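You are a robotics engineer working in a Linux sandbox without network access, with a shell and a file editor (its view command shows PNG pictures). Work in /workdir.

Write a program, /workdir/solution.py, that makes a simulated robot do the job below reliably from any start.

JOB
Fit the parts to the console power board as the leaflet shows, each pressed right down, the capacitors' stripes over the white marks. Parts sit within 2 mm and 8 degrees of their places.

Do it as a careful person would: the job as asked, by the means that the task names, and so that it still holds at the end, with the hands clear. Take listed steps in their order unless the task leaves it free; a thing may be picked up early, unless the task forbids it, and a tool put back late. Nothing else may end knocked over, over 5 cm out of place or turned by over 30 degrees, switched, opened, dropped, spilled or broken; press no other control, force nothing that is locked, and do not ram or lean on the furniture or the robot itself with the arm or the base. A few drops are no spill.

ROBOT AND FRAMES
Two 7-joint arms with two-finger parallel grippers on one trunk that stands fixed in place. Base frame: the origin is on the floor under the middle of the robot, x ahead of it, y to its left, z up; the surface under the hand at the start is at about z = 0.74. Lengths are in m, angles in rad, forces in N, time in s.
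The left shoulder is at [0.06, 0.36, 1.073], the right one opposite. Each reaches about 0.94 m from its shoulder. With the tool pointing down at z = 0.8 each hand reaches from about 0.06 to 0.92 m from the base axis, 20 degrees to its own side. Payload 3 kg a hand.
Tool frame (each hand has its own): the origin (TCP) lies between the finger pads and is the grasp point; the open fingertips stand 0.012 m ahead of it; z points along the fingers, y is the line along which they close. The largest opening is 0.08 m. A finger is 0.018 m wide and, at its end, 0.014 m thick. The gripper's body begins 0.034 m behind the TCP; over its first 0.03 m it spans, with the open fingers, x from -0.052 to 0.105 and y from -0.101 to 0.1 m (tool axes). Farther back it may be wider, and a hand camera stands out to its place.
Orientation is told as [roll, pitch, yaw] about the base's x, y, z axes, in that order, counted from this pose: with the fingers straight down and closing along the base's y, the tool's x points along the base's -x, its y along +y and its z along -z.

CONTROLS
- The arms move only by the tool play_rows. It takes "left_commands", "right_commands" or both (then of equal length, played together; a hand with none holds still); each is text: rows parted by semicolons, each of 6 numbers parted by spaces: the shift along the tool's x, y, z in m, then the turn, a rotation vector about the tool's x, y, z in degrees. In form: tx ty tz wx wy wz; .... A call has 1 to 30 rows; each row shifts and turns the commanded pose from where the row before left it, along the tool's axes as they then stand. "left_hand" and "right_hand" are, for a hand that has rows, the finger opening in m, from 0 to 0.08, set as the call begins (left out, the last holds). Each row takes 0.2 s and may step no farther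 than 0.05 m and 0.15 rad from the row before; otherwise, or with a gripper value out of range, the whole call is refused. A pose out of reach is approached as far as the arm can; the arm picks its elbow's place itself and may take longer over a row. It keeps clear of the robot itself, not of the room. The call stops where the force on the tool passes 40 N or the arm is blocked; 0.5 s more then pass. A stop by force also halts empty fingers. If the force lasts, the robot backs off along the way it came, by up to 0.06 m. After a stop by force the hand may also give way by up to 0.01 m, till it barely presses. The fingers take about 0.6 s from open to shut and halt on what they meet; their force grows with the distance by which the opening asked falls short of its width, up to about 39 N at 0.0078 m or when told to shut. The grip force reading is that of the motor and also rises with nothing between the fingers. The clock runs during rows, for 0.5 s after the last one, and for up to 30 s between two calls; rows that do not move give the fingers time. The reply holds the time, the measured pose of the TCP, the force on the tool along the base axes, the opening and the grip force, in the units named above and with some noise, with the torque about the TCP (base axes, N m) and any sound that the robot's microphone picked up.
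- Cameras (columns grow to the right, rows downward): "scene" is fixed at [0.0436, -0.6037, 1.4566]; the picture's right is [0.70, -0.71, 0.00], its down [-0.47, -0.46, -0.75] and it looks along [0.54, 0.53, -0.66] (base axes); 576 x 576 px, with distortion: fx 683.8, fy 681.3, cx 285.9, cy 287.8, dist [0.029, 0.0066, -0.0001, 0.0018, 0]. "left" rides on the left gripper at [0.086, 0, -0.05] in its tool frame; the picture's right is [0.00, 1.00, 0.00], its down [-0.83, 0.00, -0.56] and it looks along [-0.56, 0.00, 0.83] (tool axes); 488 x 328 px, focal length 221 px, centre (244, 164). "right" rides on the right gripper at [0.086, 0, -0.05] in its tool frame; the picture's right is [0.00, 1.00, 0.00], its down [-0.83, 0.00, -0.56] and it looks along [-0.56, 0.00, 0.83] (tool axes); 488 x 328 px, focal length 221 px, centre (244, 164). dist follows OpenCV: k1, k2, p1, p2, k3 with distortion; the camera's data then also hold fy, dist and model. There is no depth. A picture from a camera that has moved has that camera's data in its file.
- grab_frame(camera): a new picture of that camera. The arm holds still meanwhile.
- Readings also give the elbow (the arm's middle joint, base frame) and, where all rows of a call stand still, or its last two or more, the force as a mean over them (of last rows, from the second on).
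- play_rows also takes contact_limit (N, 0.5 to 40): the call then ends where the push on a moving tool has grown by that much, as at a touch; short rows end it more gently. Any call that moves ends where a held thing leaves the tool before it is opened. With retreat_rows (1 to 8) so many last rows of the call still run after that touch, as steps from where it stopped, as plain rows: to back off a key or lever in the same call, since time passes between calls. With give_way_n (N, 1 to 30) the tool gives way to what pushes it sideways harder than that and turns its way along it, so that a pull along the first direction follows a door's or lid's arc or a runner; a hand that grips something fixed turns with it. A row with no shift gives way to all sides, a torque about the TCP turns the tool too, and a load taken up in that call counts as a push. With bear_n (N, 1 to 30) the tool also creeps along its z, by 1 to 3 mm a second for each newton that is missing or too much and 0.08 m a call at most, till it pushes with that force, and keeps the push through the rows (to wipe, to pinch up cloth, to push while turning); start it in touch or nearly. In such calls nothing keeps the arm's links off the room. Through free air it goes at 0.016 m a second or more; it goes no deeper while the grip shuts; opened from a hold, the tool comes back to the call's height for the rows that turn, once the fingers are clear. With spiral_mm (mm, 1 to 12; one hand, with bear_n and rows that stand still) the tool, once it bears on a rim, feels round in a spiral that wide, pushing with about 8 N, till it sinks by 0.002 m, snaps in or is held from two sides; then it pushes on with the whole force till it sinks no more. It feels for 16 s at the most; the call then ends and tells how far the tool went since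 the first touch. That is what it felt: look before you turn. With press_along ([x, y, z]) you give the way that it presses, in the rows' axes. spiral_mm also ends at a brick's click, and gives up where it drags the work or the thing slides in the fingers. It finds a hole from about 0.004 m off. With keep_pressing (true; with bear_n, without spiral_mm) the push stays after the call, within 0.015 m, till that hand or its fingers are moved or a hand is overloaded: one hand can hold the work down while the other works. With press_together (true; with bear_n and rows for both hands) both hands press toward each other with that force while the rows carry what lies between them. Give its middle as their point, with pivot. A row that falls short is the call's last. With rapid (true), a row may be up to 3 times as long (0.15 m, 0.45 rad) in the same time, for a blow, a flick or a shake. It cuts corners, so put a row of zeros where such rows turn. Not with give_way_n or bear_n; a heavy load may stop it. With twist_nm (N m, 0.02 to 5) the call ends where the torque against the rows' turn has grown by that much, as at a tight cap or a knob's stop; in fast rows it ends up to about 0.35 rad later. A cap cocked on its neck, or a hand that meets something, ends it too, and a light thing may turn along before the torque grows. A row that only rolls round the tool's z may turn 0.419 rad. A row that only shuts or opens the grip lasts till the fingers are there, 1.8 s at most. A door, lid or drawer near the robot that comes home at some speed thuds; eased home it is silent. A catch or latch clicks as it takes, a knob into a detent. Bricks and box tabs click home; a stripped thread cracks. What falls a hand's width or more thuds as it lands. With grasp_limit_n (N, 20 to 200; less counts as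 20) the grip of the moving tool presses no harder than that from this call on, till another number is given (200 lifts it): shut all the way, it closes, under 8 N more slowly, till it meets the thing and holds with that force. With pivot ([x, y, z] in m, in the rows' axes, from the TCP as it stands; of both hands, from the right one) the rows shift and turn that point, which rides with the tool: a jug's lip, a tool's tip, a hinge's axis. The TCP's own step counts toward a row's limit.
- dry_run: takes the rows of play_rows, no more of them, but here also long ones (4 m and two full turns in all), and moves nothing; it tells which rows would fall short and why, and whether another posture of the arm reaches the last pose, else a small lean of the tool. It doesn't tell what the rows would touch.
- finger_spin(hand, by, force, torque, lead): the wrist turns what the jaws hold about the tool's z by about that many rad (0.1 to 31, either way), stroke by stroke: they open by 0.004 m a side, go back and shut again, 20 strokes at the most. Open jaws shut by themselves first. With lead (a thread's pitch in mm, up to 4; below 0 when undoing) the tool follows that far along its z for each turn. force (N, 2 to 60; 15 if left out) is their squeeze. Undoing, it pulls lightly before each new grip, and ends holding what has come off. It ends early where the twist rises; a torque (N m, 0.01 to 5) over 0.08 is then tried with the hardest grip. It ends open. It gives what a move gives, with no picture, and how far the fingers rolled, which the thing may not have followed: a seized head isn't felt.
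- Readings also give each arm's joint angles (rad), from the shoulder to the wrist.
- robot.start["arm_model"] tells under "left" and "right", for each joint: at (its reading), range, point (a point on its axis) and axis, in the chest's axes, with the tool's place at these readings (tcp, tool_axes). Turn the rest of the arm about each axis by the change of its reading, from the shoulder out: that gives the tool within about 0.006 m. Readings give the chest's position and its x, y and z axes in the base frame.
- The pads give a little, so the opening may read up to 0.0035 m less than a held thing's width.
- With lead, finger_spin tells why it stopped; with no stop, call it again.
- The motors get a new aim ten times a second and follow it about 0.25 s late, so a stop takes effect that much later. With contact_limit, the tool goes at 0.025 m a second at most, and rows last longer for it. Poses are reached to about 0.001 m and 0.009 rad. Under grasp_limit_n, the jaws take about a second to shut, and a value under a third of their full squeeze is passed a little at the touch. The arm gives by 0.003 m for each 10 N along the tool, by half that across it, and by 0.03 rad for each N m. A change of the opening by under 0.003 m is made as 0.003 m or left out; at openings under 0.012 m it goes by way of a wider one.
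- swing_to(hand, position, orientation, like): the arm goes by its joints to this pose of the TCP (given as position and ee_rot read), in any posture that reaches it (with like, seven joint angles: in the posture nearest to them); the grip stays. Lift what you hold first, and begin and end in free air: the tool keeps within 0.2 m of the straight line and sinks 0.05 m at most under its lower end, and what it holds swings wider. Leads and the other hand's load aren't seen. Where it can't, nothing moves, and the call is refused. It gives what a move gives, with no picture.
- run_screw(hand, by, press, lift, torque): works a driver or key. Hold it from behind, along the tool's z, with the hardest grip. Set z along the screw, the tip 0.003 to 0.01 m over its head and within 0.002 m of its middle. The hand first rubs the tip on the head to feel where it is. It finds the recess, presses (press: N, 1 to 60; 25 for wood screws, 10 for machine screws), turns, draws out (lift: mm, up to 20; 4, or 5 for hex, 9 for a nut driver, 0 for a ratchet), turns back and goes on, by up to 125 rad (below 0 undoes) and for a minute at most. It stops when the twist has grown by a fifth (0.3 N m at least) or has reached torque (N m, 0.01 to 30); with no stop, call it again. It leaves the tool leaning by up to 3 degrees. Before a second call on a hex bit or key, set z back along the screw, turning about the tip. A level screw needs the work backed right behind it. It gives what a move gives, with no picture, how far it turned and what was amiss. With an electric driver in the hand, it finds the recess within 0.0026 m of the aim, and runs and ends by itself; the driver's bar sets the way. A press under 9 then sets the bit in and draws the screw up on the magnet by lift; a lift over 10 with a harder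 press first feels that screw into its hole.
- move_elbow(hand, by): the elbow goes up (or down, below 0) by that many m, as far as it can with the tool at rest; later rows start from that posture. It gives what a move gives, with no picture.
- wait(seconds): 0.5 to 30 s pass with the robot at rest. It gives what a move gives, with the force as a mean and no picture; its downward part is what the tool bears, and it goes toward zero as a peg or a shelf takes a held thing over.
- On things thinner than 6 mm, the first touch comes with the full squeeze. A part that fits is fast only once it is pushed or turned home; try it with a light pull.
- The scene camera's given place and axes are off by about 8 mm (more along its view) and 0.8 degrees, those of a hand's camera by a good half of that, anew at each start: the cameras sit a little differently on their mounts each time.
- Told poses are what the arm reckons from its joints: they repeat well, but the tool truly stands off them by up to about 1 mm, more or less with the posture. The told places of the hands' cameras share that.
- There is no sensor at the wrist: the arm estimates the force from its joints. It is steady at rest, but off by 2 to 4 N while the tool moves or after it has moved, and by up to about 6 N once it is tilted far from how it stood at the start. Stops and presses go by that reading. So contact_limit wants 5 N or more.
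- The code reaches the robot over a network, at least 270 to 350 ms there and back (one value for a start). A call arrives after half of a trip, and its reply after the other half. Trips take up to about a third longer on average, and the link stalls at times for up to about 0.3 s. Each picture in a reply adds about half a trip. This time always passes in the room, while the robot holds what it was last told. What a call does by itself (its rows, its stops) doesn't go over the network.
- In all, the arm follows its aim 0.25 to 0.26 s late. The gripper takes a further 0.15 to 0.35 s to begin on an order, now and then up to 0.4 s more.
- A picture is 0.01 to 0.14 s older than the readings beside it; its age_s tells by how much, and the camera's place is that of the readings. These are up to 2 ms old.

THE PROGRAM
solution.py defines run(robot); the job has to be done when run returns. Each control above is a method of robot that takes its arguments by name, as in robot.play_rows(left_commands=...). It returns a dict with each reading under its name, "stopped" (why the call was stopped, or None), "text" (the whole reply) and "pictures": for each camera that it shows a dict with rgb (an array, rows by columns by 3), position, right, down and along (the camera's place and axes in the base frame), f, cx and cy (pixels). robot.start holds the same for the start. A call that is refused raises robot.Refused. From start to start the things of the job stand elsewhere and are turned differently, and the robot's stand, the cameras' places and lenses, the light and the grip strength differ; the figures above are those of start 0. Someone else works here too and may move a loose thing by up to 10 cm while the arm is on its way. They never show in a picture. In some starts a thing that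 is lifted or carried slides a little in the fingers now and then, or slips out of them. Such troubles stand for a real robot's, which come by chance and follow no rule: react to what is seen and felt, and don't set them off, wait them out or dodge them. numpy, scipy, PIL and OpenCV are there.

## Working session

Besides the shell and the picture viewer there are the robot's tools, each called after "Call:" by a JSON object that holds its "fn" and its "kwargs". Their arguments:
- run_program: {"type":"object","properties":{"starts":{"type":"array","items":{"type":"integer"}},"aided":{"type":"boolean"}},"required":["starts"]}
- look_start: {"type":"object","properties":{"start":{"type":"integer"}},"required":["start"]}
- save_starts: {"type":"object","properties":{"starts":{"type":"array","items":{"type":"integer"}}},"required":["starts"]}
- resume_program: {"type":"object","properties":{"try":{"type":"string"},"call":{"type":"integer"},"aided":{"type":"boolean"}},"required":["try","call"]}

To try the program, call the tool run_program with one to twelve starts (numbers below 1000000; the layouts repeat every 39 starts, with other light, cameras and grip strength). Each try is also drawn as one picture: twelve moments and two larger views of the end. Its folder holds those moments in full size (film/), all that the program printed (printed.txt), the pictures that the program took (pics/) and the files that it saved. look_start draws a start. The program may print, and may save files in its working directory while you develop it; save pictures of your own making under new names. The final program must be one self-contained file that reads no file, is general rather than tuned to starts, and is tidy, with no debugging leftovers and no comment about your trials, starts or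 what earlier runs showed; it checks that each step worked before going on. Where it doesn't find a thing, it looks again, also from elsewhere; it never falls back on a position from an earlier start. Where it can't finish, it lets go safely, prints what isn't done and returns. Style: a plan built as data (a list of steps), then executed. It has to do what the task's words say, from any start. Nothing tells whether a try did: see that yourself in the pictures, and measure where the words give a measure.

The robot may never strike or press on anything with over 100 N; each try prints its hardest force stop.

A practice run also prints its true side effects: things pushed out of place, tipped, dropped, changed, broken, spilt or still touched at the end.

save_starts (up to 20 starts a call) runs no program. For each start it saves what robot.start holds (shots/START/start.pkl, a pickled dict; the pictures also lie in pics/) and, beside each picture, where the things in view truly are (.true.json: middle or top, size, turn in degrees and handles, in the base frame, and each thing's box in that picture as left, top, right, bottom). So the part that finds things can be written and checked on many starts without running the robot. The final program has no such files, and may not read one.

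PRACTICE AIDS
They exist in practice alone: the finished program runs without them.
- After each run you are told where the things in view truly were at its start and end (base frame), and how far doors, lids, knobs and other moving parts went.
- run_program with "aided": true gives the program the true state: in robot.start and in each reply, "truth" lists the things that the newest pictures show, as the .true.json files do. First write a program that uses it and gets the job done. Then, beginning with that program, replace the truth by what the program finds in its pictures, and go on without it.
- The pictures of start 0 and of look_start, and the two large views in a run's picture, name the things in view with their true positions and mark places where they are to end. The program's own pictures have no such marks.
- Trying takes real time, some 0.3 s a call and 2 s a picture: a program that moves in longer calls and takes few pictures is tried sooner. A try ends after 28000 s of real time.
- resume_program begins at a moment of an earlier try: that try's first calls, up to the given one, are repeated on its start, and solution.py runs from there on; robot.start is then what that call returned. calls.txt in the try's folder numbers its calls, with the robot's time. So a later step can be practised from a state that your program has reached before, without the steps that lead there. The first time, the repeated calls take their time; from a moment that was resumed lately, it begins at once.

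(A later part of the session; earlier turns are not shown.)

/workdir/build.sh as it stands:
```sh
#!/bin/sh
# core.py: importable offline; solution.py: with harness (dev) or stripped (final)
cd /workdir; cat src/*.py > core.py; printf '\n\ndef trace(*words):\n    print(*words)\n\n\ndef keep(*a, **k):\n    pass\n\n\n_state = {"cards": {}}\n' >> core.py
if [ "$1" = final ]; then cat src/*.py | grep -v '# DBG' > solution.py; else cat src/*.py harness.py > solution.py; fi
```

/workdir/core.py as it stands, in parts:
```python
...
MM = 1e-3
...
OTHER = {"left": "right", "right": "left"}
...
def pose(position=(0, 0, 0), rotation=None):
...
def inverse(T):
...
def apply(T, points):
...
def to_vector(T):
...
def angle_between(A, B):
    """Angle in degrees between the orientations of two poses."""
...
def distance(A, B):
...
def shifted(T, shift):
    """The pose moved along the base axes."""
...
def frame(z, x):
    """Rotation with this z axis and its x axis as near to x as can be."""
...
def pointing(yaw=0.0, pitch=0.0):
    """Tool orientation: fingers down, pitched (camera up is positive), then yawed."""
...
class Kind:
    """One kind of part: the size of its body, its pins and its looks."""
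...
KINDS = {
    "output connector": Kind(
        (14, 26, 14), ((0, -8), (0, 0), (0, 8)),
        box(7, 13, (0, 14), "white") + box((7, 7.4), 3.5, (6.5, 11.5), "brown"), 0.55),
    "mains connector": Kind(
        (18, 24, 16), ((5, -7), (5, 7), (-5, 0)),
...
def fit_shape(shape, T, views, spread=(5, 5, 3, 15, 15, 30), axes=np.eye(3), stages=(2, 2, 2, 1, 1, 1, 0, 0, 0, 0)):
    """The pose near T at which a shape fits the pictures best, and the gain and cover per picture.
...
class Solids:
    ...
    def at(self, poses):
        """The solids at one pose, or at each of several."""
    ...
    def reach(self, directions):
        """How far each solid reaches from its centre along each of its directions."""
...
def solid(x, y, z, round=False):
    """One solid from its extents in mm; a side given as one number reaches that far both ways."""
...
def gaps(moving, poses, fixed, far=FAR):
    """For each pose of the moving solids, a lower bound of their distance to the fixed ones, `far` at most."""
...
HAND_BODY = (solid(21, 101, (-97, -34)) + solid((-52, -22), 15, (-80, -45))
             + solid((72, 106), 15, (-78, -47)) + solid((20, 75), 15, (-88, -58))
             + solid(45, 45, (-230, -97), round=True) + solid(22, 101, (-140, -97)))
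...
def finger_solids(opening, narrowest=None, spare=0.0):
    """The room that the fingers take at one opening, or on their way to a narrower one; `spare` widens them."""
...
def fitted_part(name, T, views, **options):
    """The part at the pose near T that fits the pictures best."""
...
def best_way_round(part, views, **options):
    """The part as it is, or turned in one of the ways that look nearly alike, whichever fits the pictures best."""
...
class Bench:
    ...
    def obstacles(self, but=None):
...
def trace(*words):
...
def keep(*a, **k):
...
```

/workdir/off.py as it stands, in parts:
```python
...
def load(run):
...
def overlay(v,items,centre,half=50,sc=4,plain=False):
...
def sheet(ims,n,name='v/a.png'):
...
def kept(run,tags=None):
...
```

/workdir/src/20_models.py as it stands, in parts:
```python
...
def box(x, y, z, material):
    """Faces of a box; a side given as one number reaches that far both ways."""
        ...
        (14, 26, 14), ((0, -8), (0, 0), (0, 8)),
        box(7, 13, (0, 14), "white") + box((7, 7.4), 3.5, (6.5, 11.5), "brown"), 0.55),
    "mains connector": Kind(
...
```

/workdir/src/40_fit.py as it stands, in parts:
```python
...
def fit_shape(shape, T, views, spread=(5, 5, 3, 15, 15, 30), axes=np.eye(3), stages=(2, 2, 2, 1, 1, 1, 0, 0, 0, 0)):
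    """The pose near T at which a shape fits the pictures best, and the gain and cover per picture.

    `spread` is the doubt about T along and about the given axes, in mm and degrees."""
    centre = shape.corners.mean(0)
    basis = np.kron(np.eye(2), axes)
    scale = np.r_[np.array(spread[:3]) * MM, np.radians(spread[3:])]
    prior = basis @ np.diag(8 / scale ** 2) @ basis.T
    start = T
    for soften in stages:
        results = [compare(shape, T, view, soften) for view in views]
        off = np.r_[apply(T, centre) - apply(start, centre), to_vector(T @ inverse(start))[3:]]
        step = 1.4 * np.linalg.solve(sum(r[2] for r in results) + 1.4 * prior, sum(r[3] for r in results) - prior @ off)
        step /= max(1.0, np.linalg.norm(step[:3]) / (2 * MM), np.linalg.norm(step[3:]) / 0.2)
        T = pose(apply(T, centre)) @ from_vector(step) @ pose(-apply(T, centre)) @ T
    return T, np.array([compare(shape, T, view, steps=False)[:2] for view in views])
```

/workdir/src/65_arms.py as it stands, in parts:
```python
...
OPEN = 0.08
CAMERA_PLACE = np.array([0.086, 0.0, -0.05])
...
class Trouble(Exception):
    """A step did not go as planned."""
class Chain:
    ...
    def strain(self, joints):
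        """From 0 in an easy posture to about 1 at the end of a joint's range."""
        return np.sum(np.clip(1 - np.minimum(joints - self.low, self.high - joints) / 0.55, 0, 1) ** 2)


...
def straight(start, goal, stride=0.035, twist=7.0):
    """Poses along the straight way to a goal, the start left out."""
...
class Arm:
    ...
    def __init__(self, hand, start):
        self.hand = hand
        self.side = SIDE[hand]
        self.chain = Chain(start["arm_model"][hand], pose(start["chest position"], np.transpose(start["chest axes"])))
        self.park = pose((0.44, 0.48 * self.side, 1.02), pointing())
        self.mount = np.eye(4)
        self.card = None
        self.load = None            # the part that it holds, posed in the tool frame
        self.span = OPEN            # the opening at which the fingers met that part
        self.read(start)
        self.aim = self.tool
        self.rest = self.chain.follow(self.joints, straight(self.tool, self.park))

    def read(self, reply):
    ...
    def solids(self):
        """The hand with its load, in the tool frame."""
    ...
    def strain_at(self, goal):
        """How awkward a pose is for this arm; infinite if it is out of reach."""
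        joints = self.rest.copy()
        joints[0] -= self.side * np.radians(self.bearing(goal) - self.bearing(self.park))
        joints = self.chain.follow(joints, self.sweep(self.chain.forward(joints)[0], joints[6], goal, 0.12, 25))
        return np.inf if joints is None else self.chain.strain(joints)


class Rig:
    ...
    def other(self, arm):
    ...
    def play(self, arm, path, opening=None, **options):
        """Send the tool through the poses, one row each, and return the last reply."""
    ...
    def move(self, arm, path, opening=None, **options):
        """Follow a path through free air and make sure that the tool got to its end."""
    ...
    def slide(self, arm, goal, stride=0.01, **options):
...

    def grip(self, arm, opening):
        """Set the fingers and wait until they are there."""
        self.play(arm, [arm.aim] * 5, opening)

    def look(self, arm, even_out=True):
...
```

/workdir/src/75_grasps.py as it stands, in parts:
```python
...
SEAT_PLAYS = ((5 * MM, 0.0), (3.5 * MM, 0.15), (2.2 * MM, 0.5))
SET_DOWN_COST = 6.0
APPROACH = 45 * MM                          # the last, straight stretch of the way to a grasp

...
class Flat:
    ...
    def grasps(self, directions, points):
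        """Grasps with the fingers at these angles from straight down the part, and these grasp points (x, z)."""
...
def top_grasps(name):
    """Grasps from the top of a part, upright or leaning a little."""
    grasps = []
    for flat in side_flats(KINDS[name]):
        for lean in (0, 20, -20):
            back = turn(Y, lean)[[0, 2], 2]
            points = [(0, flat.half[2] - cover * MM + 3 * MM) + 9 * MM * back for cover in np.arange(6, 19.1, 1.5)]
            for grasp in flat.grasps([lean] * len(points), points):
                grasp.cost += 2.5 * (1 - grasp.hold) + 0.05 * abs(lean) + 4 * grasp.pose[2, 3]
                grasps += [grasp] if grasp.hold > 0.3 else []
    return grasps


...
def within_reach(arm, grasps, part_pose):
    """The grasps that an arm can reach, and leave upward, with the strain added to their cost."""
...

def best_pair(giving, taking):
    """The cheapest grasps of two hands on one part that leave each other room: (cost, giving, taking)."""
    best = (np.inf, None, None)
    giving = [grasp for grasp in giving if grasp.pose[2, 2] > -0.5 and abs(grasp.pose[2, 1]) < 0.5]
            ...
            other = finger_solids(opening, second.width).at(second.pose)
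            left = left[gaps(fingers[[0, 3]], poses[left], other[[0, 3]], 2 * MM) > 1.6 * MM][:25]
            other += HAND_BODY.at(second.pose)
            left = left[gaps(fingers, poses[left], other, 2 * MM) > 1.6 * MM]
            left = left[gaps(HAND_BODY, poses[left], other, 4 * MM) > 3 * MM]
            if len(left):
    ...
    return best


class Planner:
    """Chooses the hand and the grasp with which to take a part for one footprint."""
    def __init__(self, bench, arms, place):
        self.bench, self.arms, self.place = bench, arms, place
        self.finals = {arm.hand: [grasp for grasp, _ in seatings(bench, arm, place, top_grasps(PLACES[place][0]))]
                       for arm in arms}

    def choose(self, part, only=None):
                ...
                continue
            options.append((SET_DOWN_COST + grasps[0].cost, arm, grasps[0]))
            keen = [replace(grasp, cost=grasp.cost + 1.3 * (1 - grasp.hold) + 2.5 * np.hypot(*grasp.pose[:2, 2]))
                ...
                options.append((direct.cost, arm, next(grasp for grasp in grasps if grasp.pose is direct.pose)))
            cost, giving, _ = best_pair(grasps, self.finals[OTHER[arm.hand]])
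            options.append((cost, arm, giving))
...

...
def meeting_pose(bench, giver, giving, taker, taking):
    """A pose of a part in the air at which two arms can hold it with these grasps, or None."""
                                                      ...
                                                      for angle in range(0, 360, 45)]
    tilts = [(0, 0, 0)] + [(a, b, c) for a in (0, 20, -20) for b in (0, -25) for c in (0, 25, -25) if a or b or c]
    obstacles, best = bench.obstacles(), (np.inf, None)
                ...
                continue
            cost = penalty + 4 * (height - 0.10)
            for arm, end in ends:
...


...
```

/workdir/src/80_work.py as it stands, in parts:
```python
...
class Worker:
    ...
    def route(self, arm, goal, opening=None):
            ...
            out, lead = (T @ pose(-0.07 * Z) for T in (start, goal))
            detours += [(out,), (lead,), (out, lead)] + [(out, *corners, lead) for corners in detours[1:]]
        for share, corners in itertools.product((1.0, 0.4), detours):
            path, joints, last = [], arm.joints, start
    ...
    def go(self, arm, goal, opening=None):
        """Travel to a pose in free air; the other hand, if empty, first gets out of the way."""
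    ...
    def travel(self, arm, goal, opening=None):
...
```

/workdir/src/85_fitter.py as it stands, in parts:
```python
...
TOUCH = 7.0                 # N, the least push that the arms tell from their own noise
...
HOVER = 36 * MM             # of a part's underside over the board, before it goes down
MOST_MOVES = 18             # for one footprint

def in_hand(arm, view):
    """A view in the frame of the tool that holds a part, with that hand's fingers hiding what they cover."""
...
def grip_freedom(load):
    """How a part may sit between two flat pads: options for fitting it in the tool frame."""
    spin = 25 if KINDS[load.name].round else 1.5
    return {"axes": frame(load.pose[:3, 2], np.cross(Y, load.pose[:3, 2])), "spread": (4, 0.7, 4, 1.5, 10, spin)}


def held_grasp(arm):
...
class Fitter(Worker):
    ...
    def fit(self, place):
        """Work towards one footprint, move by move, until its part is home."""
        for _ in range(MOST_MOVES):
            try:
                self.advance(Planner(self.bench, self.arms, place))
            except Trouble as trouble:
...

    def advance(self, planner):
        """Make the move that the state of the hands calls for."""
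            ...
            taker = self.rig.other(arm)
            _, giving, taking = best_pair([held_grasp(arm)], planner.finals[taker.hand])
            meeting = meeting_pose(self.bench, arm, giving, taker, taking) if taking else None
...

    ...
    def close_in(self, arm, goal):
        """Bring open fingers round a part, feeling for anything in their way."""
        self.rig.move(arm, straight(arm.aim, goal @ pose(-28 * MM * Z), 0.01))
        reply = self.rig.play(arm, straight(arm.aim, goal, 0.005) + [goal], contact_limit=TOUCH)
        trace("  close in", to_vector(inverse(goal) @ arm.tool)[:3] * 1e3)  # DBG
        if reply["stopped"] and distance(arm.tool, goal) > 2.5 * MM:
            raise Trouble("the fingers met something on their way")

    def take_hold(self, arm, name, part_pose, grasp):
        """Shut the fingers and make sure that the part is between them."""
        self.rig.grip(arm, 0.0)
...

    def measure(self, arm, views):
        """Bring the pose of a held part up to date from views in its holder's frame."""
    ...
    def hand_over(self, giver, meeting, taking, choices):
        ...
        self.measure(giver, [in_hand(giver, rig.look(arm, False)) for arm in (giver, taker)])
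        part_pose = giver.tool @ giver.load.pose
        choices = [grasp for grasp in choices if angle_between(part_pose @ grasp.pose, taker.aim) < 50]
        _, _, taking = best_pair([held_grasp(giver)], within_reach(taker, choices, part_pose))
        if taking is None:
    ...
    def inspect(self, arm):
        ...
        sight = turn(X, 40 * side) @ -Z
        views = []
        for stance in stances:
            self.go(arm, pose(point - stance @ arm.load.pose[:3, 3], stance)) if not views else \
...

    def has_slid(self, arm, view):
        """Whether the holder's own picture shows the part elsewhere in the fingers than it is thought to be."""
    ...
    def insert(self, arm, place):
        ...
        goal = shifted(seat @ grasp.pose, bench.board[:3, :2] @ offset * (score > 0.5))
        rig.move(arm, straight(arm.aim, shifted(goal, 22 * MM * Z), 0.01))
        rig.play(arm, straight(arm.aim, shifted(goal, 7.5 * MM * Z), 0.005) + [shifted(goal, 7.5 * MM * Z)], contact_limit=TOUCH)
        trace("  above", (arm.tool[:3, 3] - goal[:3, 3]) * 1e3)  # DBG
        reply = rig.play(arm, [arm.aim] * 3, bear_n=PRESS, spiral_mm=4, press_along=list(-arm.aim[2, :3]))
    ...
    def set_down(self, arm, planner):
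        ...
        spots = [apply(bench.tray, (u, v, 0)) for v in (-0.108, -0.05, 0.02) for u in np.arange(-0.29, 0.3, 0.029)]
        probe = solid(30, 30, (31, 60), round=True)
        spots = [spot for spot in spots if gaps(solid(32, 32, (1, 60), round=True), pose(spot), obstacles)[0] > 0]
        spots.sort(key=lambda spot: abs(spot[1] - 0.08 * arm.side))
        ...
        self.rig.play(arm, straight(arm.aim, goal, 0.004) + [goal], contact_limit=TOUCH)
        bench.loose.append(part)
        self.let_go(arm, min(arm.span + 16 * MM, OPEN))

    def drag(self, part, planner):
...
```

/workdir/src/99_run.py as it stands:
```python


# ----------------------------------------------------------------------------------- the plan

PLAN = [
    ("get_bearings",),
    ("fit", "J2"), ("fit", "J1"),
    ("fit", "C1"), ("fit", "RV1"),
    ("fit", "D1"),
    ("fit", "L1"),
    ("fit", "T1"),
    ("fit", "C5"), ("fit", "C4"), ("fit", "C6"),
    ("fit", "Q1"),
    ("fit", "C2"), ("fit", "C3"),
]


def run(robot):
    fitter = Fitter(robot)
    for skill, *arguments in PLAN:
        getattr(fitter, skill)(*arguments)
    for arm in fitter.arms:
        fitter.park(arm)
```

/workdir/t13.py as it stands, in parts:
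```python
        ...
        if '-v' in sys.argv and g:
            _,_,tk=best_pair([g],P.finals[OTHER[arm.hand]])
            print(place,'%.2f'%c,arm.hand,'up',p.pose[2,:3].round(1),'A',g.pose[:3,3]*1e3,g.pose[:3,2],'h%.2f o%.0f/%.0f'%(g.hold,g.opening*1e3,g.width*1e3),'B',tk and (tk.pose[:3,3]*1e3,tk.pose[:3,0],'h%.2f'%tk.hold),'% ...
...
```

```bash
cd /workdir && python - <<'E'
s=open('src/20_models.py').read()
s=s.replace('''box(7, 13, (0, 14), "white") + box((7, 7.4), 3.5, (6.5, 11.5), "brown"), 0.55),''','''box(7, 13, (0, 14), "white") + box((7, 8.2), 3.8, (6, 11.5), "brown")
        + box(3.7, 10.5, (14, 14.1), "black")[:1], 0.55),''')
open('src/20_models.py','w').write(s)
s=open('src/65_arms.py').read()
s=s.replace("self.park = pose((0.44, 0.48 * self.side, 1.02), pointing())","self.park = pose((0.50, 0.45 * self.side, 1.01), pointing())")
s=s.replace('''        joints = self.rest.copy()
''','''        if self.side * apply(goal, [(0, 0, 0), (0, 0, -0.2)])[:, 1].mean() < -0.22:
            return np.inf
        joints = self.rest.copy()
''')
s=s.replace('"""How awkward a pose is for this arm; infinite if it is out of reach."""','"""How awkward a pose is for this arm; infinite if it is out of reach or too far on the other\'s side."""')
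open('src/65_arms.py','w').write(s)
s=open('src/75_grasps.py').read()
s=s.replace("for b in (0, -25) for c","for b in (0, -25, 15) for c")
s=s.replace("cost = penalty + 4 * (height - 0.10)","cost = penalty + 4 * (height - 0.10) + 3 * max(0.0, 0.24 - min(wrists))")
open('src/75_grasps.py','w').write(s)
s=open('src/80_work.py').read()
s=s.replace('''            detours += [(out,), (lead,), (out, lead)] + [(out, *corners, lead) for corners in detours[1:]]
''','''            hub = pose((max(0.5, front), 0.2 * arm.side, table + 0.22), pointing())
            detours += [(out,), (lead,), (out, lead), (hub,), (hub, lead), (out, hub), (out, hub, lead), (up, hub, down)]
''')
open('src/80_work.py','w').write(s)
s=open('src/85_fitter.py').read()
old=s[s.index('    def measure('):s.index('        part_pose = giver.tool @')]
new='''    def measure(self, arm, views, thorough):
        """Bring the pose of a held part up to date from views in its holder's frame."""
        before, freedom = arm.load, grip_freedom(arm.load)
        part = fitted_part(before.name, before.pose, views, **freedom)
        part = best_way_round(part, views, **freedom) if thorough else part
        trace("  measure", to_vector(part.pose @ inverse(before.pose))[3:] * 57.3, (part.middle - before.middle) * 1e3, round(part.gain), round(part.share, 2))  # DBG
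        keep("measure", views, before=before, after=part, tool=arm.tool, opening=arm.opening, hand=arm.hand, thorough=thorough)  # DBG
        arm.load = part

    def hand_over(self, giver, meeting, taking, choices):
        """Pass a part to the other hand, which takes it from its top."""
        rig, taker = self.rig, self.rig.other(giver)
        self.go(giver, meeting @ inverse(giver.load.pose))
        ready = meeting @ taking.pose @ pose(-APPROACH * Z)
        asides = [ready @ pose((0, side * 0.045, -0.01)) for side in (1, -1)]
        room = gaps(HAND_BODY + finger_solids(OPEN), asides, giver.solids().at(giver.tool) + self.bench.obstacles(), 0.06)
        views = []
        for stop in (asides[np.argmax(room)], ready):
            self.travel(taker, stop, taking.opening)
            views.append(in_hand(giver, rig.look(taker, False)))
        self.measure(giver, views, False)
'''
s=s.replace(old,new)
old=s[s.index('        views = []\n        for stance in stances'):s.index('    def has_slid')]
new='''        first, second = (pose(point - stance @ arm.load.pose[:3, 3], stance) for stance in stances)
        self.go(arm, first)
        self.travel(viewer, pose(point - 0.115 * sight - rotation @ CAMERA_PLACE, rotation), OPEN)
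        views = [in_hand(arm, self.rig.look(viewer, False))]
        self.travel(arm, second)
        self.measure(arm, views + [in_hand(arm, self.rig.look(viewer, False))], True)

'''
s=s.replace(old,new)
s=s.replace("        probe = solid(30, 30, (31, 60), round=True)\n","")
open('src/85_fitter.py','w').write(s)
E
./build.sh; python t13.py 008_start0 008_start4
```

```text
008_start0 J2:2.7 J1:0.9 C1:0.1 RV1:0.2 D1:0.5 L1:0.8 T1:0.0 C5:0.6 C4:6.2 C6:inf Q1:0.2 C2:0.5 C3:6.5 10s
008_start4 J2:0.7 J1:1.6 C1:2.9 RV1:0.2 D1:1.5 L1:0.8 T1:0.3 C5:1.1 C4:1.1 C6:inf Q1:0.2 C2:0.7 C3:6.8 12s
```

Call:
{"fn": "run_program", "kwargs": {"starts": [0,4], "aided": true}}

```text
start 0: the program ran to its end; ended at 415 s after 182 calls; force stops 0; side effects: none; picture: runs/010_start0/film.png
truly, at the start (base frame, m): mains connector middle [0.357, 0.137, 0.751], turned 155.0 degrees; disc varistor middle [0.465, 0.13, 0.763], turned -90.0 degrees; film capacitor middle [0.605, -0.31, 0.763], turned 0.0 degrees; copper choke middle [0.456, -0.165, 0.758], turned 140.0 degrees; bridge rectifier middle [0.465, -0.25, 0.763], turned 90.0 degrees; large capacitor middle [0.486, 0.325, 0.751], turned -43.0 degrees; large capacitor middle [0.509, -0.299, 0.759], turned 2.0 degrees; transistor heat sink middle [0.39, -0.058, 0.756], turned -94.0 degrees; transformer middle [0.508, -0.404, 0.765], turned -136.0 degrees; small capacitor middle [0.725, 0.157, 0.748], turned 175.0 degrees; small capacitor middle [0.654, -0.251, 0.756], turned -84.0 degrees; small capacitor middle [0.49, 0.05, 0.756], turned 175.0 degrees; output connector middle [0.414, -0.286, 0.755], turned -73.0 degrees; leaflet middle [0.78, -0.09, 0.873], turned -90.0 degrees; console power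 board middle [0.565, -0.09, 0.757], turned -90.0 degrees; green job tray middle [0.525, -0.09, 0.767], turned -90.0 degrees
truly, at the end (base frame, m): film capacitor middle [0.605, -0.31, 0.763], turned 0.0 degrees; copper choke middle [0.456, -0.165, 0.758], turned 140.0 degrees; bridge rectifier middle [0.465, -0.25, 0.763], turned 90.0 degrees; large capacitor middle [0.509, -0.299, 0.759], turned 2.0 degrees; transistor heat sink middle [0.39, -0.058, 0.756], turned -94.0 degrees; transformer middle [0.508, -0.404, 0.765], turned -137.0 degrees; small capacitor middle [0.654, -0.251, 0.756], turned -84.0 degrees; small capacitor middle [0.49, 0.05, 0.756], turned 175.0 degrees; output connector middle [0.412, -0.12, 0.755], turned 0.0 degrees; green job tray middle [0.525, -0.09, 0.767], turned -90.0 degrees; console power board middle [0.565, -0.09, 0.757], turned -90.0 degrees; leaflet middle [0.78, -0.09, 0.873], turned -90.0 degrees
truly, parts that move: white parts box inner wall turns from 90 (shut) to 0 (open) degrees: 0 at the start, 0 to 0 on the way, 0 at the end
ES[place][0]} did not go into {place}")
<run_path>.Trouble: the output connector did not go into J2

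start 4: the program ran to its end; ended at 206 s after 87 calls; force stops 0; side effects: power outlet is still touched; picture: runs/010_start4/film.png
truly, at the start (base frame, m): mains connector middle [0.375, 0.189, 0.757], turned 109.0 degrees; disc varistor middle [0.365, 0.13, 0.763], turned -90.0 degrees; film capacitor middle [0.538, -0.296, 0.753], turned 161.0 degrees; copper choke middle [0.302, 0.121, 0.758], turned -66.0 degrees; bridge rectifier middle [0.365, -0.25, 0.763], turned 90.0 degrees; large capacitor middle [0.445, 0.176, 0.759], turned 77.0 degrees; large capacitor middle [0.408, -0.326, 0.759], turned -177.0 degrees; transistor heat sink middle [0.346, -0.011, 0.756], turned -169.0 degrees; transformer middle [0.473, -0.392, 0.765], turned -163.0 degrees; small capacitor middle [0.537, 0.219, 0.756], turned -76.0 degrees; small capacitor middle [0.482, -0.241, 0.756], turned 8.0 degrees; small capacitor middle [0.325, 0.06, 0.756], turned -1.0 degrees; output connector middle [0.351, -0.057, 0.755], turned 131.0 degrees; leaflet middle [0.683, -0.037, 0.873], turned -90.0 degrees; console power board middle [0.465, -0.09, 0.757], turned -90.0 degrees; green job tray middle [0.425, -0.09, 0.767], turned -90.0 degrees
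truly, at the end (base frame, m): film capacitor middle [0.538, -0.296, 0.753], turned 161.0 degrees; copper choke middle [0.302, 0.121, 0.758], turned -66.0 degrees; bridge rectifier middle [0.365, -0.25, 0.763], turned 90.0 degrees; large capacitor middle [0.408, -0.326, 0.759], turned -177.0 degrees; transistor heat sink middle [0.346, -0.011, 0.756], turned -169.0 degrees; transformer middle [0.473, -0.392, 0.765], turned -163.0 degrees; small capacitor middle [0.482, -0.241, 0.756], turned 8.0 degrees; small capacitor middle [0.325, 0.06, 0.756], turned -1.0 degrees; output connector middle [0.362, -0.081, 0.876], turned 85.0 degrees; green job tray middle [0.425, -0.09, 0.767], turned -90.0 degrees; console power board middle [0.465, -0.09, 0.757], turned -90.0 degrees; leaflet middle [0.683, -0.037, 0.873], turned -90.0 degrees
ES[place][0]} did not go into {place}")
<run_path>.Trouble: the output connector did not go into J2
```

```bash
cd /workdir && cat > tr.sh <<'E'
#!/bin/sh
# tr.sh RUN [from] [count]
grep -v -E "spot|^  |^$" /workdir/runs/$1/trace.txt | sed -e 's/np.float64//g; s/array//g; s/ cpu[0-9]*//; s/  */ /g' | awk -v f=${2:-0} '{split(substr($1,2),a," "); if (a[1]+0>=f) print}' | head -${3:-40} | cut -c1-170
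E
chmod +x tr.sh; ./tr.sh 010_start0 47 24; ./tr.sh 010_start4 47 18
cat > sk.py <<'E'
# sk.py RUN TAG [calls..]: overlay kept fits
from off import *
run,tag=sys.argv[1:3]; calls=[int(a) for a in sys.argv[3:]]
ims=[]
for t,call,V,th in kept(run,[tag]):
    if calls and call not in calls: continue
    p=th.get('after',th.get('before'))
    for v in V:
        ims.append(overlay(v,[],p.middle,50,3,True)); ims.append(overlay(v,[(KINDS[p.name].shape,p.pose)],p.middle,50,3))
        cv2.putText(ims[-2],str(call),(3,14),0,0.5,(0,255,255))
sheet(ims[:16],4)
E
python sk.py 010_start0 measure
```

```text
[50 93s] ways 312 [265, 265, 261] 266 180
[50 93s] review output connector -> output connector [ 415.06 -289.38 753.37] [ 1. -0.02 -0.06] 262 312 0.65
[50 93s] fetch J2 2.7 right (([10. , -0. , -2.5]), ([-1., 0., -0.]), (0.32), (0.04))
[53 103s] hover [ 0.39 -0.28 -0.06] 2.0 268 0.53
[55 107s] close in [ 0.63 -0.04 1.37]
[56 110s] grip 25.5 of 26.0
[62 124s] measure [ 0.27 -14.05 0.14] [ 1.12 -0.65 0.21] 143 0.33
[62 124s] TROUBLE the part sits otherwise in the fingers than was planned
[62 124s] set down 1.4 [ 29. -108. 7.]
[73 154s] ways 315 [258, 237, 237] 260 180
[73 154s] review output connector -> output connector [ 417.01 -118.62 752.72] [ 1. -0.01 -0.02] 313 315 0.65
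[73 154s] fetch J2 2.0 left (([10. , -0. , -2.5]), ([-1., 0., -0.]), (0.32), (0.04))
[75 159s] hover [ 0.05 -0.11 -0.09] 0.6 339 0.67
[77 163s] close in [-1.78 0.88 -0.57]
[78 166s] grip 25.5 of 26.0
[79 168s] set down 1.4 [-174. -108. 7.]
[89 191s] ways 309 [263, 236, 239] 264 179
[89 191s] review output connector -> output connector [418.05 83.86 753.57] [ 1. -0. -0.02] 309 309 0.62
[89 191s] fetch J2 1.5 right (([ 8.5, -0. , -4. ]), ([-1., 0., -0.]), (0.25), (0.04))
[91 197s] hover [ 0.06 0.15 -0.14] 0.8 340 0.67
[93 201s] close in [-0.49 0.99 1.39]
[94 203s] grip 25.5 of 26.0
[100 215s] measure [ -0.19 -12.65 -1.01] [ 0.2 -0.87 0.05] 141 0.32
[100 215s] TROUBLE the part sits otherwise in the fingers than was planned
[51 104s] ways 261 [214, 207, 206] 212 180
[51 104s] review output connector -> output connector [349. -52.76 752.76] [ 1. -0. -0.01] 261 261 0.52
[51 104s] fetch J2 1.1 right (([11.3 , -0. , 1.63]), ([-0.98, 0. , 0.21]), (0.56), (0.04))
[55 121s] hover [-0.87 -1.16 0.03] 0.9 279 0.56
[57 125s] close in [ 0.18 -1.16 1.1 ]
[58 128s] grip 25.7 of 26.0
[64 139s] measure [-1.53 -8.11 -0.07] [ 0.83 -0.75 -2.17] 100 0.26
[64 139s] TROUBLE the part sits otherwise in the fingers than was planned
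[64 139s] set down 1.5 [ 0. -108. 7.]
[68 152s] reply: stopped in row 5 (right hand): the force on the tool changed by as much as was asked; the commanded pose now l []
[75 171s] ways 281 [238, 208, 209] 238 179
[75 171s] review output connector -> output connector [317.19 -87.87 752.8 ] [ 1. 0.01 -0.05] 279 281 0.56
[75 171s] fetch J2 2.1 left (([10. , -0. , -2.5]), ([-1., 0., -0.]), (0.32), (0.04))
[77 176s] hover [ 0.35 0.14 -0.27] 0.2 321 0.63
[79 181s] close in [ 0.1 0.07 -1.02]
[80 183s] grip 25.6 of 26.0
[86 198s] measure [-1.85 -4.97 -1.05] [ 1.91 -0.58 -1.62] 165 0.39
[86 198s] TROUBLE the part sits otherwise in the fingers than was planned
```

View /workdir/v/a.png

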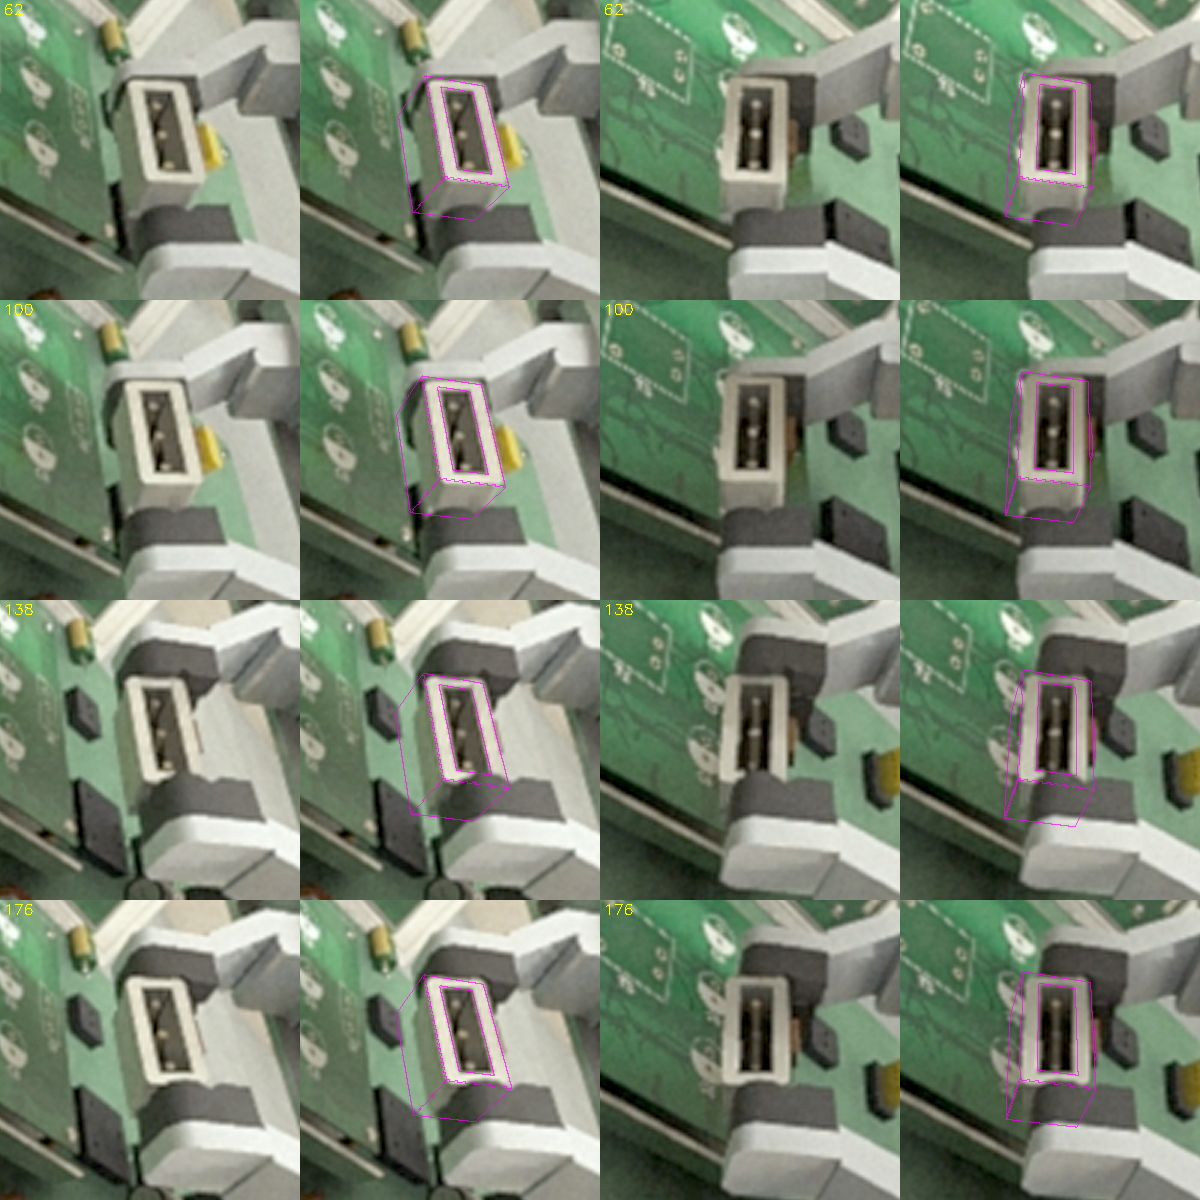

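```bash
cd /workdir && cat > t20.py <<'E'
from off import *
import scipy.optimize as so
cv2.setNumThreads(1)
D=[(t,V,th) for run in ('010_start0','010_start4') for t,c,V,th in kept(run,['measure','review'])]
def model(p):
    x0,x1,y,h,sx0,sx1,sy,l=p
    return Kind((14,26,14),((0,-8),(0,0),(0,8)),box((x0,x1),y,(0,h),"white")+box((x1,x1+l),3.8,(6,11.5),"brown")+box((sx0,sx1),sy,(h,h+.1),"black")[:1],0.55)
def total(p):
    k=model(p); g=0
    for t,V,th in D:
        b=th['before']; T=b.pose
        if t=='measure': o=grip_freedom(b); o['spread']=(4,4,4,.3,.3,.3)
        else: o=dict(spread=(4,4,4,.3,.3,5))
        T,s=fit_shape(k.shape,T,V,stages=(1,0.5,0,0),**o); g+=s[:,0].mean()
    return g/len(D)
p=np.array([-7,7,13,14,-3.7,3.7,10.5,1.2]); best=total(p); print(best)
for step in (0.8,0.4):
  for i in range(len(p)):
    for s in (step,-step):
        while True:
            q=p.copy(); q[i]+=s; g=total(q)
            if g>best: p,best=q,g
            else: break
  print(p,best,flush=True)
E
time python t20.py
```

```text
221.85875505699784
[-5.4  6.2 13.  14.  -2.9  3.7 10.5  2. ] 252.40894364185132
[-5.4  6.2 12.6 14.  -2.5  3.7 10.5  2.4] 253.46261414848803
real	0m19.514s
user	0m19.326s
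sys	0m0.103s
```

```bash
cd /workdir && python - <<'E'
s=open('src/20_models.py').read()
s=s.replace('''box(7, 13, (0, 14), "white") + box((7, 8.2), 3.8, (6, 11.5), "brown")
        + box(3.7, 10.5, (14, 14.1), "black")[:1], 0.55),''','''box(5.9, 12.7, (0, 14), "white") + box((5.9, 8), 3.8, (6, 11.5), "brown")
        + box(3.1, 10.5, (14, 14.1), "black")[:1], 0.55),''')
open('src/20_models.py','w').write(s)
s=open('src/40_fit.py').read()
s=s.replace("np.diag(8 / scale ** 2)","np.diag(60 / scale ** 2)")
open('src/40_fit.py','w').write(s)
s=open('src/65_arms.py').read()
s=s.replace('''    def grip(self, arm, opening):''','''    def settle(self, arm, goal):
        """Take out what friction in the joints has left between the tool and a pose close by."""
        for _ in range(2):
            if distance(arm.tool, goal) > 0.6 * MM or angle_between(arm.tool, goal) > 0.5:
                before = to_vector(inverse(goal) @ arm.tool)  # DBG
                arm.aim = arm.tool
                self.play(arm, [goal])
                trace("    settle", before * [1e3, 1e3, 1e3, 57, 57, 57], to_vector(inverse(goal) @ arm.tool) * [1e3, 1e3, 1e3, 57, 57, 57])  # DBG

    def grip(self, arm, opening):''')
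open('src/65_arms.py','w').write(s)
s=open('src/75_grasps.py').read()
s=s.replace('''def best_pair(giving, taking):
    """The cheapest grasps of two hands on one part that leave each other room: (cost, giving, taking)."""''','''def best_pair(giving, taking, margin):
    """The cheapest grasps of two hands on one part that leave each other room: (cost, giving, taking)."""''')
s=s.replace("other[[0, 3]], 2 * MM) > 1.6 * MM][:25]","other[[0, 3]], 2 * margin) > margin][:60]")
s=s.replace("poses[left], other, 2 * MM) > 1.6 * MM]","poses[left], other, 2 * margin) > margin]")
s=s.replace("poses[left], other, 4 * MM) > 3 * MM]","poses[left], other, 3 * margin) > 2 * margin]")
s=s.replace("best_pair(grasps, self.finals[OTHER[arm.hand]])","best_pair(grasps, self.finals[OTHER[arm.hand]], 2.6 * MM)")
s=s.replace("for cover in np.arange(6, 19.1, 1.5)]","for cover in np.arange(4.5, 19.1, 1.5)]")
s=s.replace("grasps += [grasp] if grasp.hold > 0.3 else []","grasps += [grasp] if grasp.hold > 0.15 else []")
s=s.replace("grasp.cost += 2.5 * (1 - grasp.hold) + 0.05 * abs(lean) + 4 * grasp.pose[2, 3]","grasp.cost += 2.5 * (1 - grasp.hold) + 3 * (grasp.hold < 0.35) + 0.05 * abs(lean) + 4 * grasp.pose[2, 3]")
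open('src/75_grasps.py','w').write(s)
s=open('src/85_fitter.py').read()
s=s.replace("best_pair([held_grasp(arm)], planner.finals[taker.hand])","best_pair([held_grasp(arm)], planner.finals[taker.hand], 1.2 * MM)")
s=s.replace("within_reach(taker, choices, part_pose))","within_reach(taker, choices, part_pose), 1.2 * MM)")
s=s.replace('''    spin = 25 if KINDS[load.name].round else 1.5
    return {"axes": frame(load.pose[:3, 2], np.cross(Y, load.pose[:3, 2])), "spread": (4, 0.7, 4, 1.5, 10, spin)}''','''    spin = 15 if KINDS[load.name].round else 0.5
    return {"axes": frame(load.pose[:3, 2], np.cross(Y, load.pose[:3, 2])), "spread": (4, 1, 4, 0.5, 3, spin)}''')
s=s.replace('''        self.rig.move(arm, straight(arm.aim, goal @ pose(-28 * MM * Z), 0.01))
        reply = self.rig.play(arm, straight(arm.aim, goal, 0.005) + [goal], contact_limit=TOUCH)
''','''        self.rig.slide(arm, goal @ pose(-24 * MM * Z))
        self.rig.settle(arm, goal @ pose(-24 * MM * Z))
        reply = self.rig.play(arm, straight(arm.aim, goal, 0.005), contact_limit=TOUCH)
''')
s=s.replace('''            raise Trouble("the fingers met something on their way")
''','''            raise Trouble("the fingers met something on their way")
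        if not reply["stopped"]:
            self.rig.settle(arm, goal)
''')
s=s.replace('''        rig.move(arm, straight(arm.aim, shifted(goal, 22 * MM * Z), 0.01))
        rig.play(arm, straight(arm.aim, shifted(goal, 7.5 * MM * Z), 0.005) + [shifted(goal, 7.5 * MM * Z)], contact_limit=TOUCH)
''','''        rig.slide(arm, shifted(goal, 26 * MM * Z))
        rig.settle(arm, shifted(goal, 26 * MM * Z))
        if not rig.play(arm, straight(arm.aim, shifted(goal, 9 * MM * Z), 0.005), contact_limit=TOUCH)["stopped"]:
            rig.settle(arm, shifted(goal, 8.5 * MM * Z))
''')
open('src/85_fitter.py','w').write(s)
s=open('t13.py').read()
s=s.replace("P.finals[OTHER[arm.hand]])","P.finals[OTHER[arm.hand]],0.0026)")
open('t13.py','w').write(s)
s=open('src/85_fitter.py').read()
s=s.replace("MOST_MOVES = 18 ","MOST_MOVES = 10 ")
open('src/85_fitter.py','w').write(s)
s=open('src/99_run.py').read()
s=s.replace('''        getattr(fitter, skill)(*arguments)
''','''        try:
            getattr(fitter, skill)(*arguments)
        except Trouble as trouble:
            print(trouble)
            trace("GAVE UP", trouble)  # DBG
''')
open('src/99_run.py','w').write(s)
E
./build.sh; python t13.py 008_start0 008_start4 -v | cut -c1-150 | sed 's/array//g'; python sv.py 008_start0 008_start6
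```

```text
J2 3.80 right up [ 1. -0.  0.] A [11.3  -0.   -2.13] [-0.98  0.   -0.21] h0.22 o40/26 B (([-3.08,  0.  , 19.46]), ([-0.94,  0.  , -0.34]), '
J1 0.85 right up [ 0. -0. -1.] A [3. 0. 0.] [-0.  0.  1.] h1.00 o30/24 B (([ 0. ,  0. , 14.5]), ([-0., -1.,  0.]), 'h1.00') 0.1 0.2
C1 0.14 right up [ 0. -0.  1.] A [ 0.  0. 19.] [ 0.  0. -1.] h1.00 o25/11 B None 0.2 0.3
RV1 0.16 right up [-0.1 -0.1  1. ] A [ 0.  0. 18.] [ 0.  0. -1.] h1.00 o20/6 B None 0.3 0.7
D1 0.54 right up [-0.  0.  1.] A [ 0.   0.  16.5] [ 0.  0. -1.] h1.00 o36/22 B None 0.1 0.3
L1 1.13 right up [ 0.  1. -0.] A [0.  5.  0.5] [-0. -1. -0.] h0.73 o38/24 B (([ 0.,  0., 25.]), ([-1.,  0.,  0.]), 'h0.91') 0.2 0.7
T1 0.05 right up [-0.  0.  1.] A [ 0.  0. 19.] [ 0.  0. -1.] h1.00 o46/32 B None 0.1 0.3
C5 0.79 right up [ 0.8 -0.6 -0. ] A [ 4.9  -3.46  0.  ] [-0.82  0.58 -0.  ] h0.55 o30/16 B (([ 0.,  0., 25.]), ([-0.87,  0.5 ,  0.  ]), 'h0.
C4 6.22 left up [-1.  -0.   0.2] A [-6.   -0.02 15.  ] [ 1.  0. -0.] h1.00 o26/16 B None 0.5 0.9
Q1 0.18 left up [-0.  1.  0.] A [ 0.  10.5  6.5] [-0. -1. -0.] h0.97 o50/36 B (([ 0. ,  3.5, 30.5]), ([-0., -1.,  0.]), 'h1.00') 0.1 0.4
C2 0.54 left up [-0.4  0.9 -0. ] A [-2.76  6.97  5.5 ] [ 0.37 -0.93 -0.  ] h0.77 o36/22 B (([ 0. ,  0. , 31.5]), ([-0.26, -0.97,  0.  ]), 'h
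C3 6.46 right up [ 1.  -0.2  0.1] A [ 7.31 -1.66 31.  ] [-0.98  0.22 -0.  ] h0.79 o32/22 B None 0.4 0.8
008_start0 J2:3.8 J1:0.9 C1:0.1 RV1:0.2 D1:0.5 L1:1.1 T1:0.0 C5:0.8 C4:6.2 C6:inf Q1:0.2 C2:0.5 C3:6.5 12s
J2 0.83 left up [ 1.   0.  -0.1] A [ 9.8  -0.    1.63] [-0.98  0.    0.21] h0.72 o40/26 B (([ 0. ,  0. , 15.5]), ([-0., -1.,  0.]), 'h0.94')
J1 2.09 right up [ 1. -0. -0.] A [ 7. -0. -4.] [-1.  0. -0.] h0.26 o38/24 B (([ 0. ,  0. , 20.5]), ([-1.,  0.,  0.]), 'h0.59') 0.1 0.6
C1 3.78 right up [0. 1. 0.] A [ 0.   12.8   6.13] [-0.   -0.98  0.21] h0.31 o36/26 B (([ 0.,  0., 19.]), ([-1.,  0.,  0.]), 'h1.00') 0.2 0.3
RV1 0.18 right up [-0.1 -0.1  1. ] A [ 0.  0. 18.] [ 0.  0. -1.] h1.00 o20/6 B None 0.3 0.7
D1 1.49 right up [0. 0. 1.] A [ 0.   0.  16.5] [ 0.  0. -1.] h1.00 o36/22 B None 0.1 0.3
L1 1.12 right up [-0.  1. -0.] A [0. 7. 2.] [-0. -1. -0.] h0.74 o38/24 B (([ 0. ,  0. , 25.5]), ([0., 1., 0.]), 'h0.94') 0.2 0.7
T1 0.26 right up [-0.  0.  1.] A [ 0.  0. 19.] [ 0.  0. -1.] h1.00 o46/32 B None 0.1 0.3
C5 1.11 right up [ 1.  -0.2 -0. ] A [ 5.82 -1.46  1.5 ] [-0.97  0.24 -0.  ] h0.69 o22/16 B (([ 0.,  0., 25.]), ([-0.97,  0.26,  0.  ]), 'h0.
C4 0.91 right up [ 1.  -0.3  0. ] A [ 7.03 -1.97  1.13] [-0.94  0.26  0.21] h0.79 o30/16 B (([ 0.,  0., 25.]), ([-0.26, -0.97,  0.  ]), 'h0.
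Q1 0.21 left up [-0.  1.  0.] A [ 0.  10.5  6.5] [-0. -1. -0.] h0.97 o50/36 B (([ 0. ,  3.5, 30.5]), ([ 1., -0.,  0.]), 'h1.00') 0.1 0.4
C2 0.67 right up [-0.2 -1.  -0. ] A [-1.3  -5.86  4.5 ] [ 0.22  0.98 -0.  ] h0.67 o32/22 B (([ 0.,  0., 30.]), ([ 0.26, -0.97,  0.  ]), 'h1.
C3 6.82 right up [ 1.  -0.3  0.1] A [ 5.57 -1.62 27.63] [-0.94  0.27  0.21] h0.95 o36/22 B None 0.4 1.2
008_start4 J2:0.8 J1:2.1 C1:3.8 RV1:0.2 D1:1.5 L1:1.1 T1:0.3 C5:1.1 C4:0.9 C6:inf Q1:0.2 C2:0.7 C3:6.8 13s
008_start0 err 1.1 leaf [ 3. -0.]; tray [ 0.4 -0.3  0.2]
008_start6 err 1.2 tray [-1.   0.6  0.4]; leaf [2. 1.]
```

```bash
cd /workdir && python - <<'E'
s=open('src/65_arms.py').read()
s=s.replace("return np.sum(np.clip(1 - np.minimum(joints - self.low, self.high - joints) / 0.55, 0, 1) ** 2)",
"room = np.minimum(joints - self.low, self.high - joints) / np.r_[np.full(6, 0.5), 0.25]\n        return np.sum(np.clip(1 - room, 0, 1) ** 2)")
open('src/65_arms.py','w').write(s)
s=open('src/75_grasps.py').read()
s=s.replace("SET_DOWN_COST = 6.0\n","SET_DOWN_COST = 2.5\n")
s=s.replace('''        self.bench, self.arms, self.place = bench, arms, place
''','''        self.bench, self.arms, self.place = bench, arms, place
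        self.detour = SET_DOWN_COST         # of laying the part down and taking it anew
''')
s=s.replace("options.append((SET_DOWN_COST + grasps[0].cost","options.append((self.detour + grasps[0].cost")
open('src/75_grasps.py','w').write(s)
s=open('src/85_fitter.py').read()
s=s.replace('''        for _ in range(MOST_MOVES):
            try:
                self.advance(Planner(self.bench, self.arms, place))''','''        planner = Planner(self.bench, self.arms, place)
        for _ in range(MOST_MOVES):
            try:
                self.advance(planner)''')
s=s.replace('''            _, giving, taking = best_pair([held_grasp(arm)], planner.finals[taker.hand], 1.2 * MM)
            meeting = meeting_pose(self.bench, arm, giving, taker, taking) if taking else None
''','''            cost, giving, taking = best_pair([held_grasp(arm)], planner.finals[taker.hand], 1.8 * MM)
            meeting = meeting_pose(self.bench, arm, giving, taker, taking) if cost < planner.detour else None
''')
s=s.replace('''        bench.loose.append(part)
''','''        bench.loose.append(part)
        planner.detour += SET_DOWN_COST
''')
open('src/85_fitter.py','w').write(s)
E
./build.sh; python t13.py 008_start0 008_start4
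```

```text
008_start0 J2:2.6 J1:0.8 C1:0.1 RV1:0.1 D1:0.1 L1:1.1 T1:0.0 C5:0.8 C4:2.7 C6:inf Q1:0.2 C2:0.4 C3:2.9 10s
008_start4 J2:0.8 J1:0.5 C1:2.9 RV1:0.2 D1:1.2 L1:1.1 T1:0.2 C5:1.1 C4:0.9 C6:inf Q1:0.2 C2:0.7 C3:3.2 12s
```

Call:
{"fn": "run_program", "kwargs": {"starts": [0,4], "aided": true}}

```text
start 0: the program ran to its end; ended at 376 s after 173 calls; force stops 0; side effects: none; picture: runs/011_start0/film.png
truly, at the start (base frame, m): mains connector middle [0.357, 0.137, 0.751], turned 155.0 degrees; disc varistor middle [0.465, 0.13, 0.763], turned -90.0 degrees; film capacitor middle [0.605, -0.31, 0.763], turned 0.0 degrees; copper choke middle [0.456, -0.165, 0.758], turned 140.0 degrees; bridge rectifier middle [0.465, -0.25, 0.763], turned 90.0 degrees; large capacitor middle [0.486, 0.325, 0.751], turned -43.0 degrees; large capacitor middle [0.509, -0.299, 0.759], turned 2.0 degrees; transistor heat sink middle [0.39, -0.058, 0.756], turned -94.0 degrees; transformer middle [0.508, -0.404, 0.765], turned -136.0 degrees; small capacitor middle [0.725, 0.157, 0.748], turned 175.0 degrees; small capacitor middle [0.654, -0.251, 0.756], turned -84.0 degrees; small capacitor middle [0.49, 0.05, 0.756], turned 175.0 degrees; output connector middle [0.414, -0.286, 0.755], turned -73.0 degrees; leaflet middle [0.78, -0.09, 0.873], turned -90.0 degrees; console power board middle [0.565, -0.09, 0.757], turned -90.0 degrees; green job tray middle [0.525, -0.09, 0.767], turned -90.0 degrees
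truly, at the end (base frame, m): mains connector middle [0.414, 0.082, 0.759], turned -90.0 degrees; disc varistor middle [0.465, 0.13, 0.763], turned -90.0 degrees; film capacitor middle [0.605, -0.002, 0.772], turned 90.0 degrees; copper choke middle [0.456, -0.165, 0.758], turned 140.0 degrees; bridge rectifier middle [0.465, -0.25, 0.763], turned 90.0 degrees; large capacitor middle [0.486, 0.325, 0.751], turned -43.0 degrees; large capacitor middle [0.509, -0.299, 0.759], turned 2.0 degrees; transistor heat sink middle [0.39, -0.058, 0.756], turned -94.0 degrees; transformer middle [0.508, -0.404, 0.765], turned -137.0 degrees; small capacitor middle [0.654, -0.251, 0.756], turned -84.0 degrees; small capacitor middle [0.49, 0.05, 0.756], turned 175.0 degrees; output connector middle [0.567, -0.19, 0.77], turned -90.0 degrees; console power board middle [0.565, -0.09, 0.757], turned -90.0 degrees; green job tray middle [0.525, -0.09, 0.767], turned -90.0 degrees; leaflet middle [0.78, -0.09, 0.873], turned -90.0 degrees
truly, parts that move: white parts box inner wall turns from 90 (shut) to 0 (open) degrees: 0 at the start, 0 to 0 on the way, 0 at the end
the mains connector did not go into J1
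                                                      ^^^^^
TypeError: 'int' object is not iterable

start 4: the program ran to its end; ended at 667 s after 287 calls; force stops 1, the hardest at 40 N; side effects: none; picture: runs/011_start4/film.png
truly, at the start (base frame, m): mains connector middle [0.375, 0.189, 0.757], turned 109.0 degrees; disc varistor middle [0.365, 0.13, 0.763], turned -90.0 degrees; film capacitor middle [0.538, -0.296, 0.753], turned 161.0 degrees; copper choke middle [0.302, 0.121, 0.758], turned -66.0 degrees; bridge rectifier middle [0.365, -0.25, 0.763], turned 90.0 degrees; large capacitor middle [0.445, 0.176, 0.759], turned 77.0 degrees; large capacitor middle [0.408, -0.326, 0.759], turned -177.0 degrees; transistor heat sink middle [0.346, -0.011, 0.756], turned -169.0 degrees; transformer middle [0.473, -0.392, 0.765], turned -163.0 degrees; small capacitor middle [0.537, 0.219, 0.756], turned -76.0 degrees; small capacitor middle [0.482, -0.241, 0.756], turned 8.0 degrees; small capacitor middle [0.325, 0.06, 0.756], turned -1.0 degrees; output connector middle [0.351, -0.057, 0.755], turned 131.0 degrees; leaflet middle [0.683, -0.037, 0.873], turned -90.0 degrees; console power board middle [0.465, -0.09, 0.757], turned -90.0 degrees; green job tray middle [0.425, -0.09, 0.767], turned -90.0 degrees
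truly, at the end (base frame, m): mains connector middle [0.432, 0.005, 0.771], turned -90.0 degrees; disc varistor middle [0.316, 0.165, 0.751], turned -179.0 degrees; film capacitor middle [0.506, -0.004, 0.772], turned -90.0 degrees; copper choke middle [0.302, 0.12, 0.758], turned -68.0 degrees; bridge rectifier middle [0.365, -0.25, 0.763], turned 90.0 degrees; large capacitor middle [0.445, 0.176, 0.759], turned 77.0 degrees; large capacitor middle [0.408, -0.326, 0.759], turned -177.0 degrees; transistor heat sink middle [0.346, -0.011, 0.756], turned -169.0 degrees; transformer middle [0.473, -0.392, 0.765], turned -163.0 degrees; small capacitor middle [0.537, 0.219, 0.756], turned -76.0 degrees; small capacitor middle [0.482, -0.241, 0.756], turned 8.0 degrees; small capacitor middle [0.325, 0.06, 0.756], turned -1.0 degrees; output connector middle [0.467, -0.191, 0.769], turned -90.0 degrees; green job tray middle [0.425, -0.09, 0.767], turned -90.0 degrees; console power board middle [0.466, -0.091, 0.757], turned -90.0 degrees; door lever middle [0.822, 0.611, 1.021], turned to -0.0 degrees (shut 0.0, open 40.0)
truly, parts that move: door lever turns from 0 (shut) to 40 (open) degrees: -0 at the start, -0 to -0 on the way, -0 at the end
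                                                      ^^^^^
TypeError: 'int' object is not iterable
```

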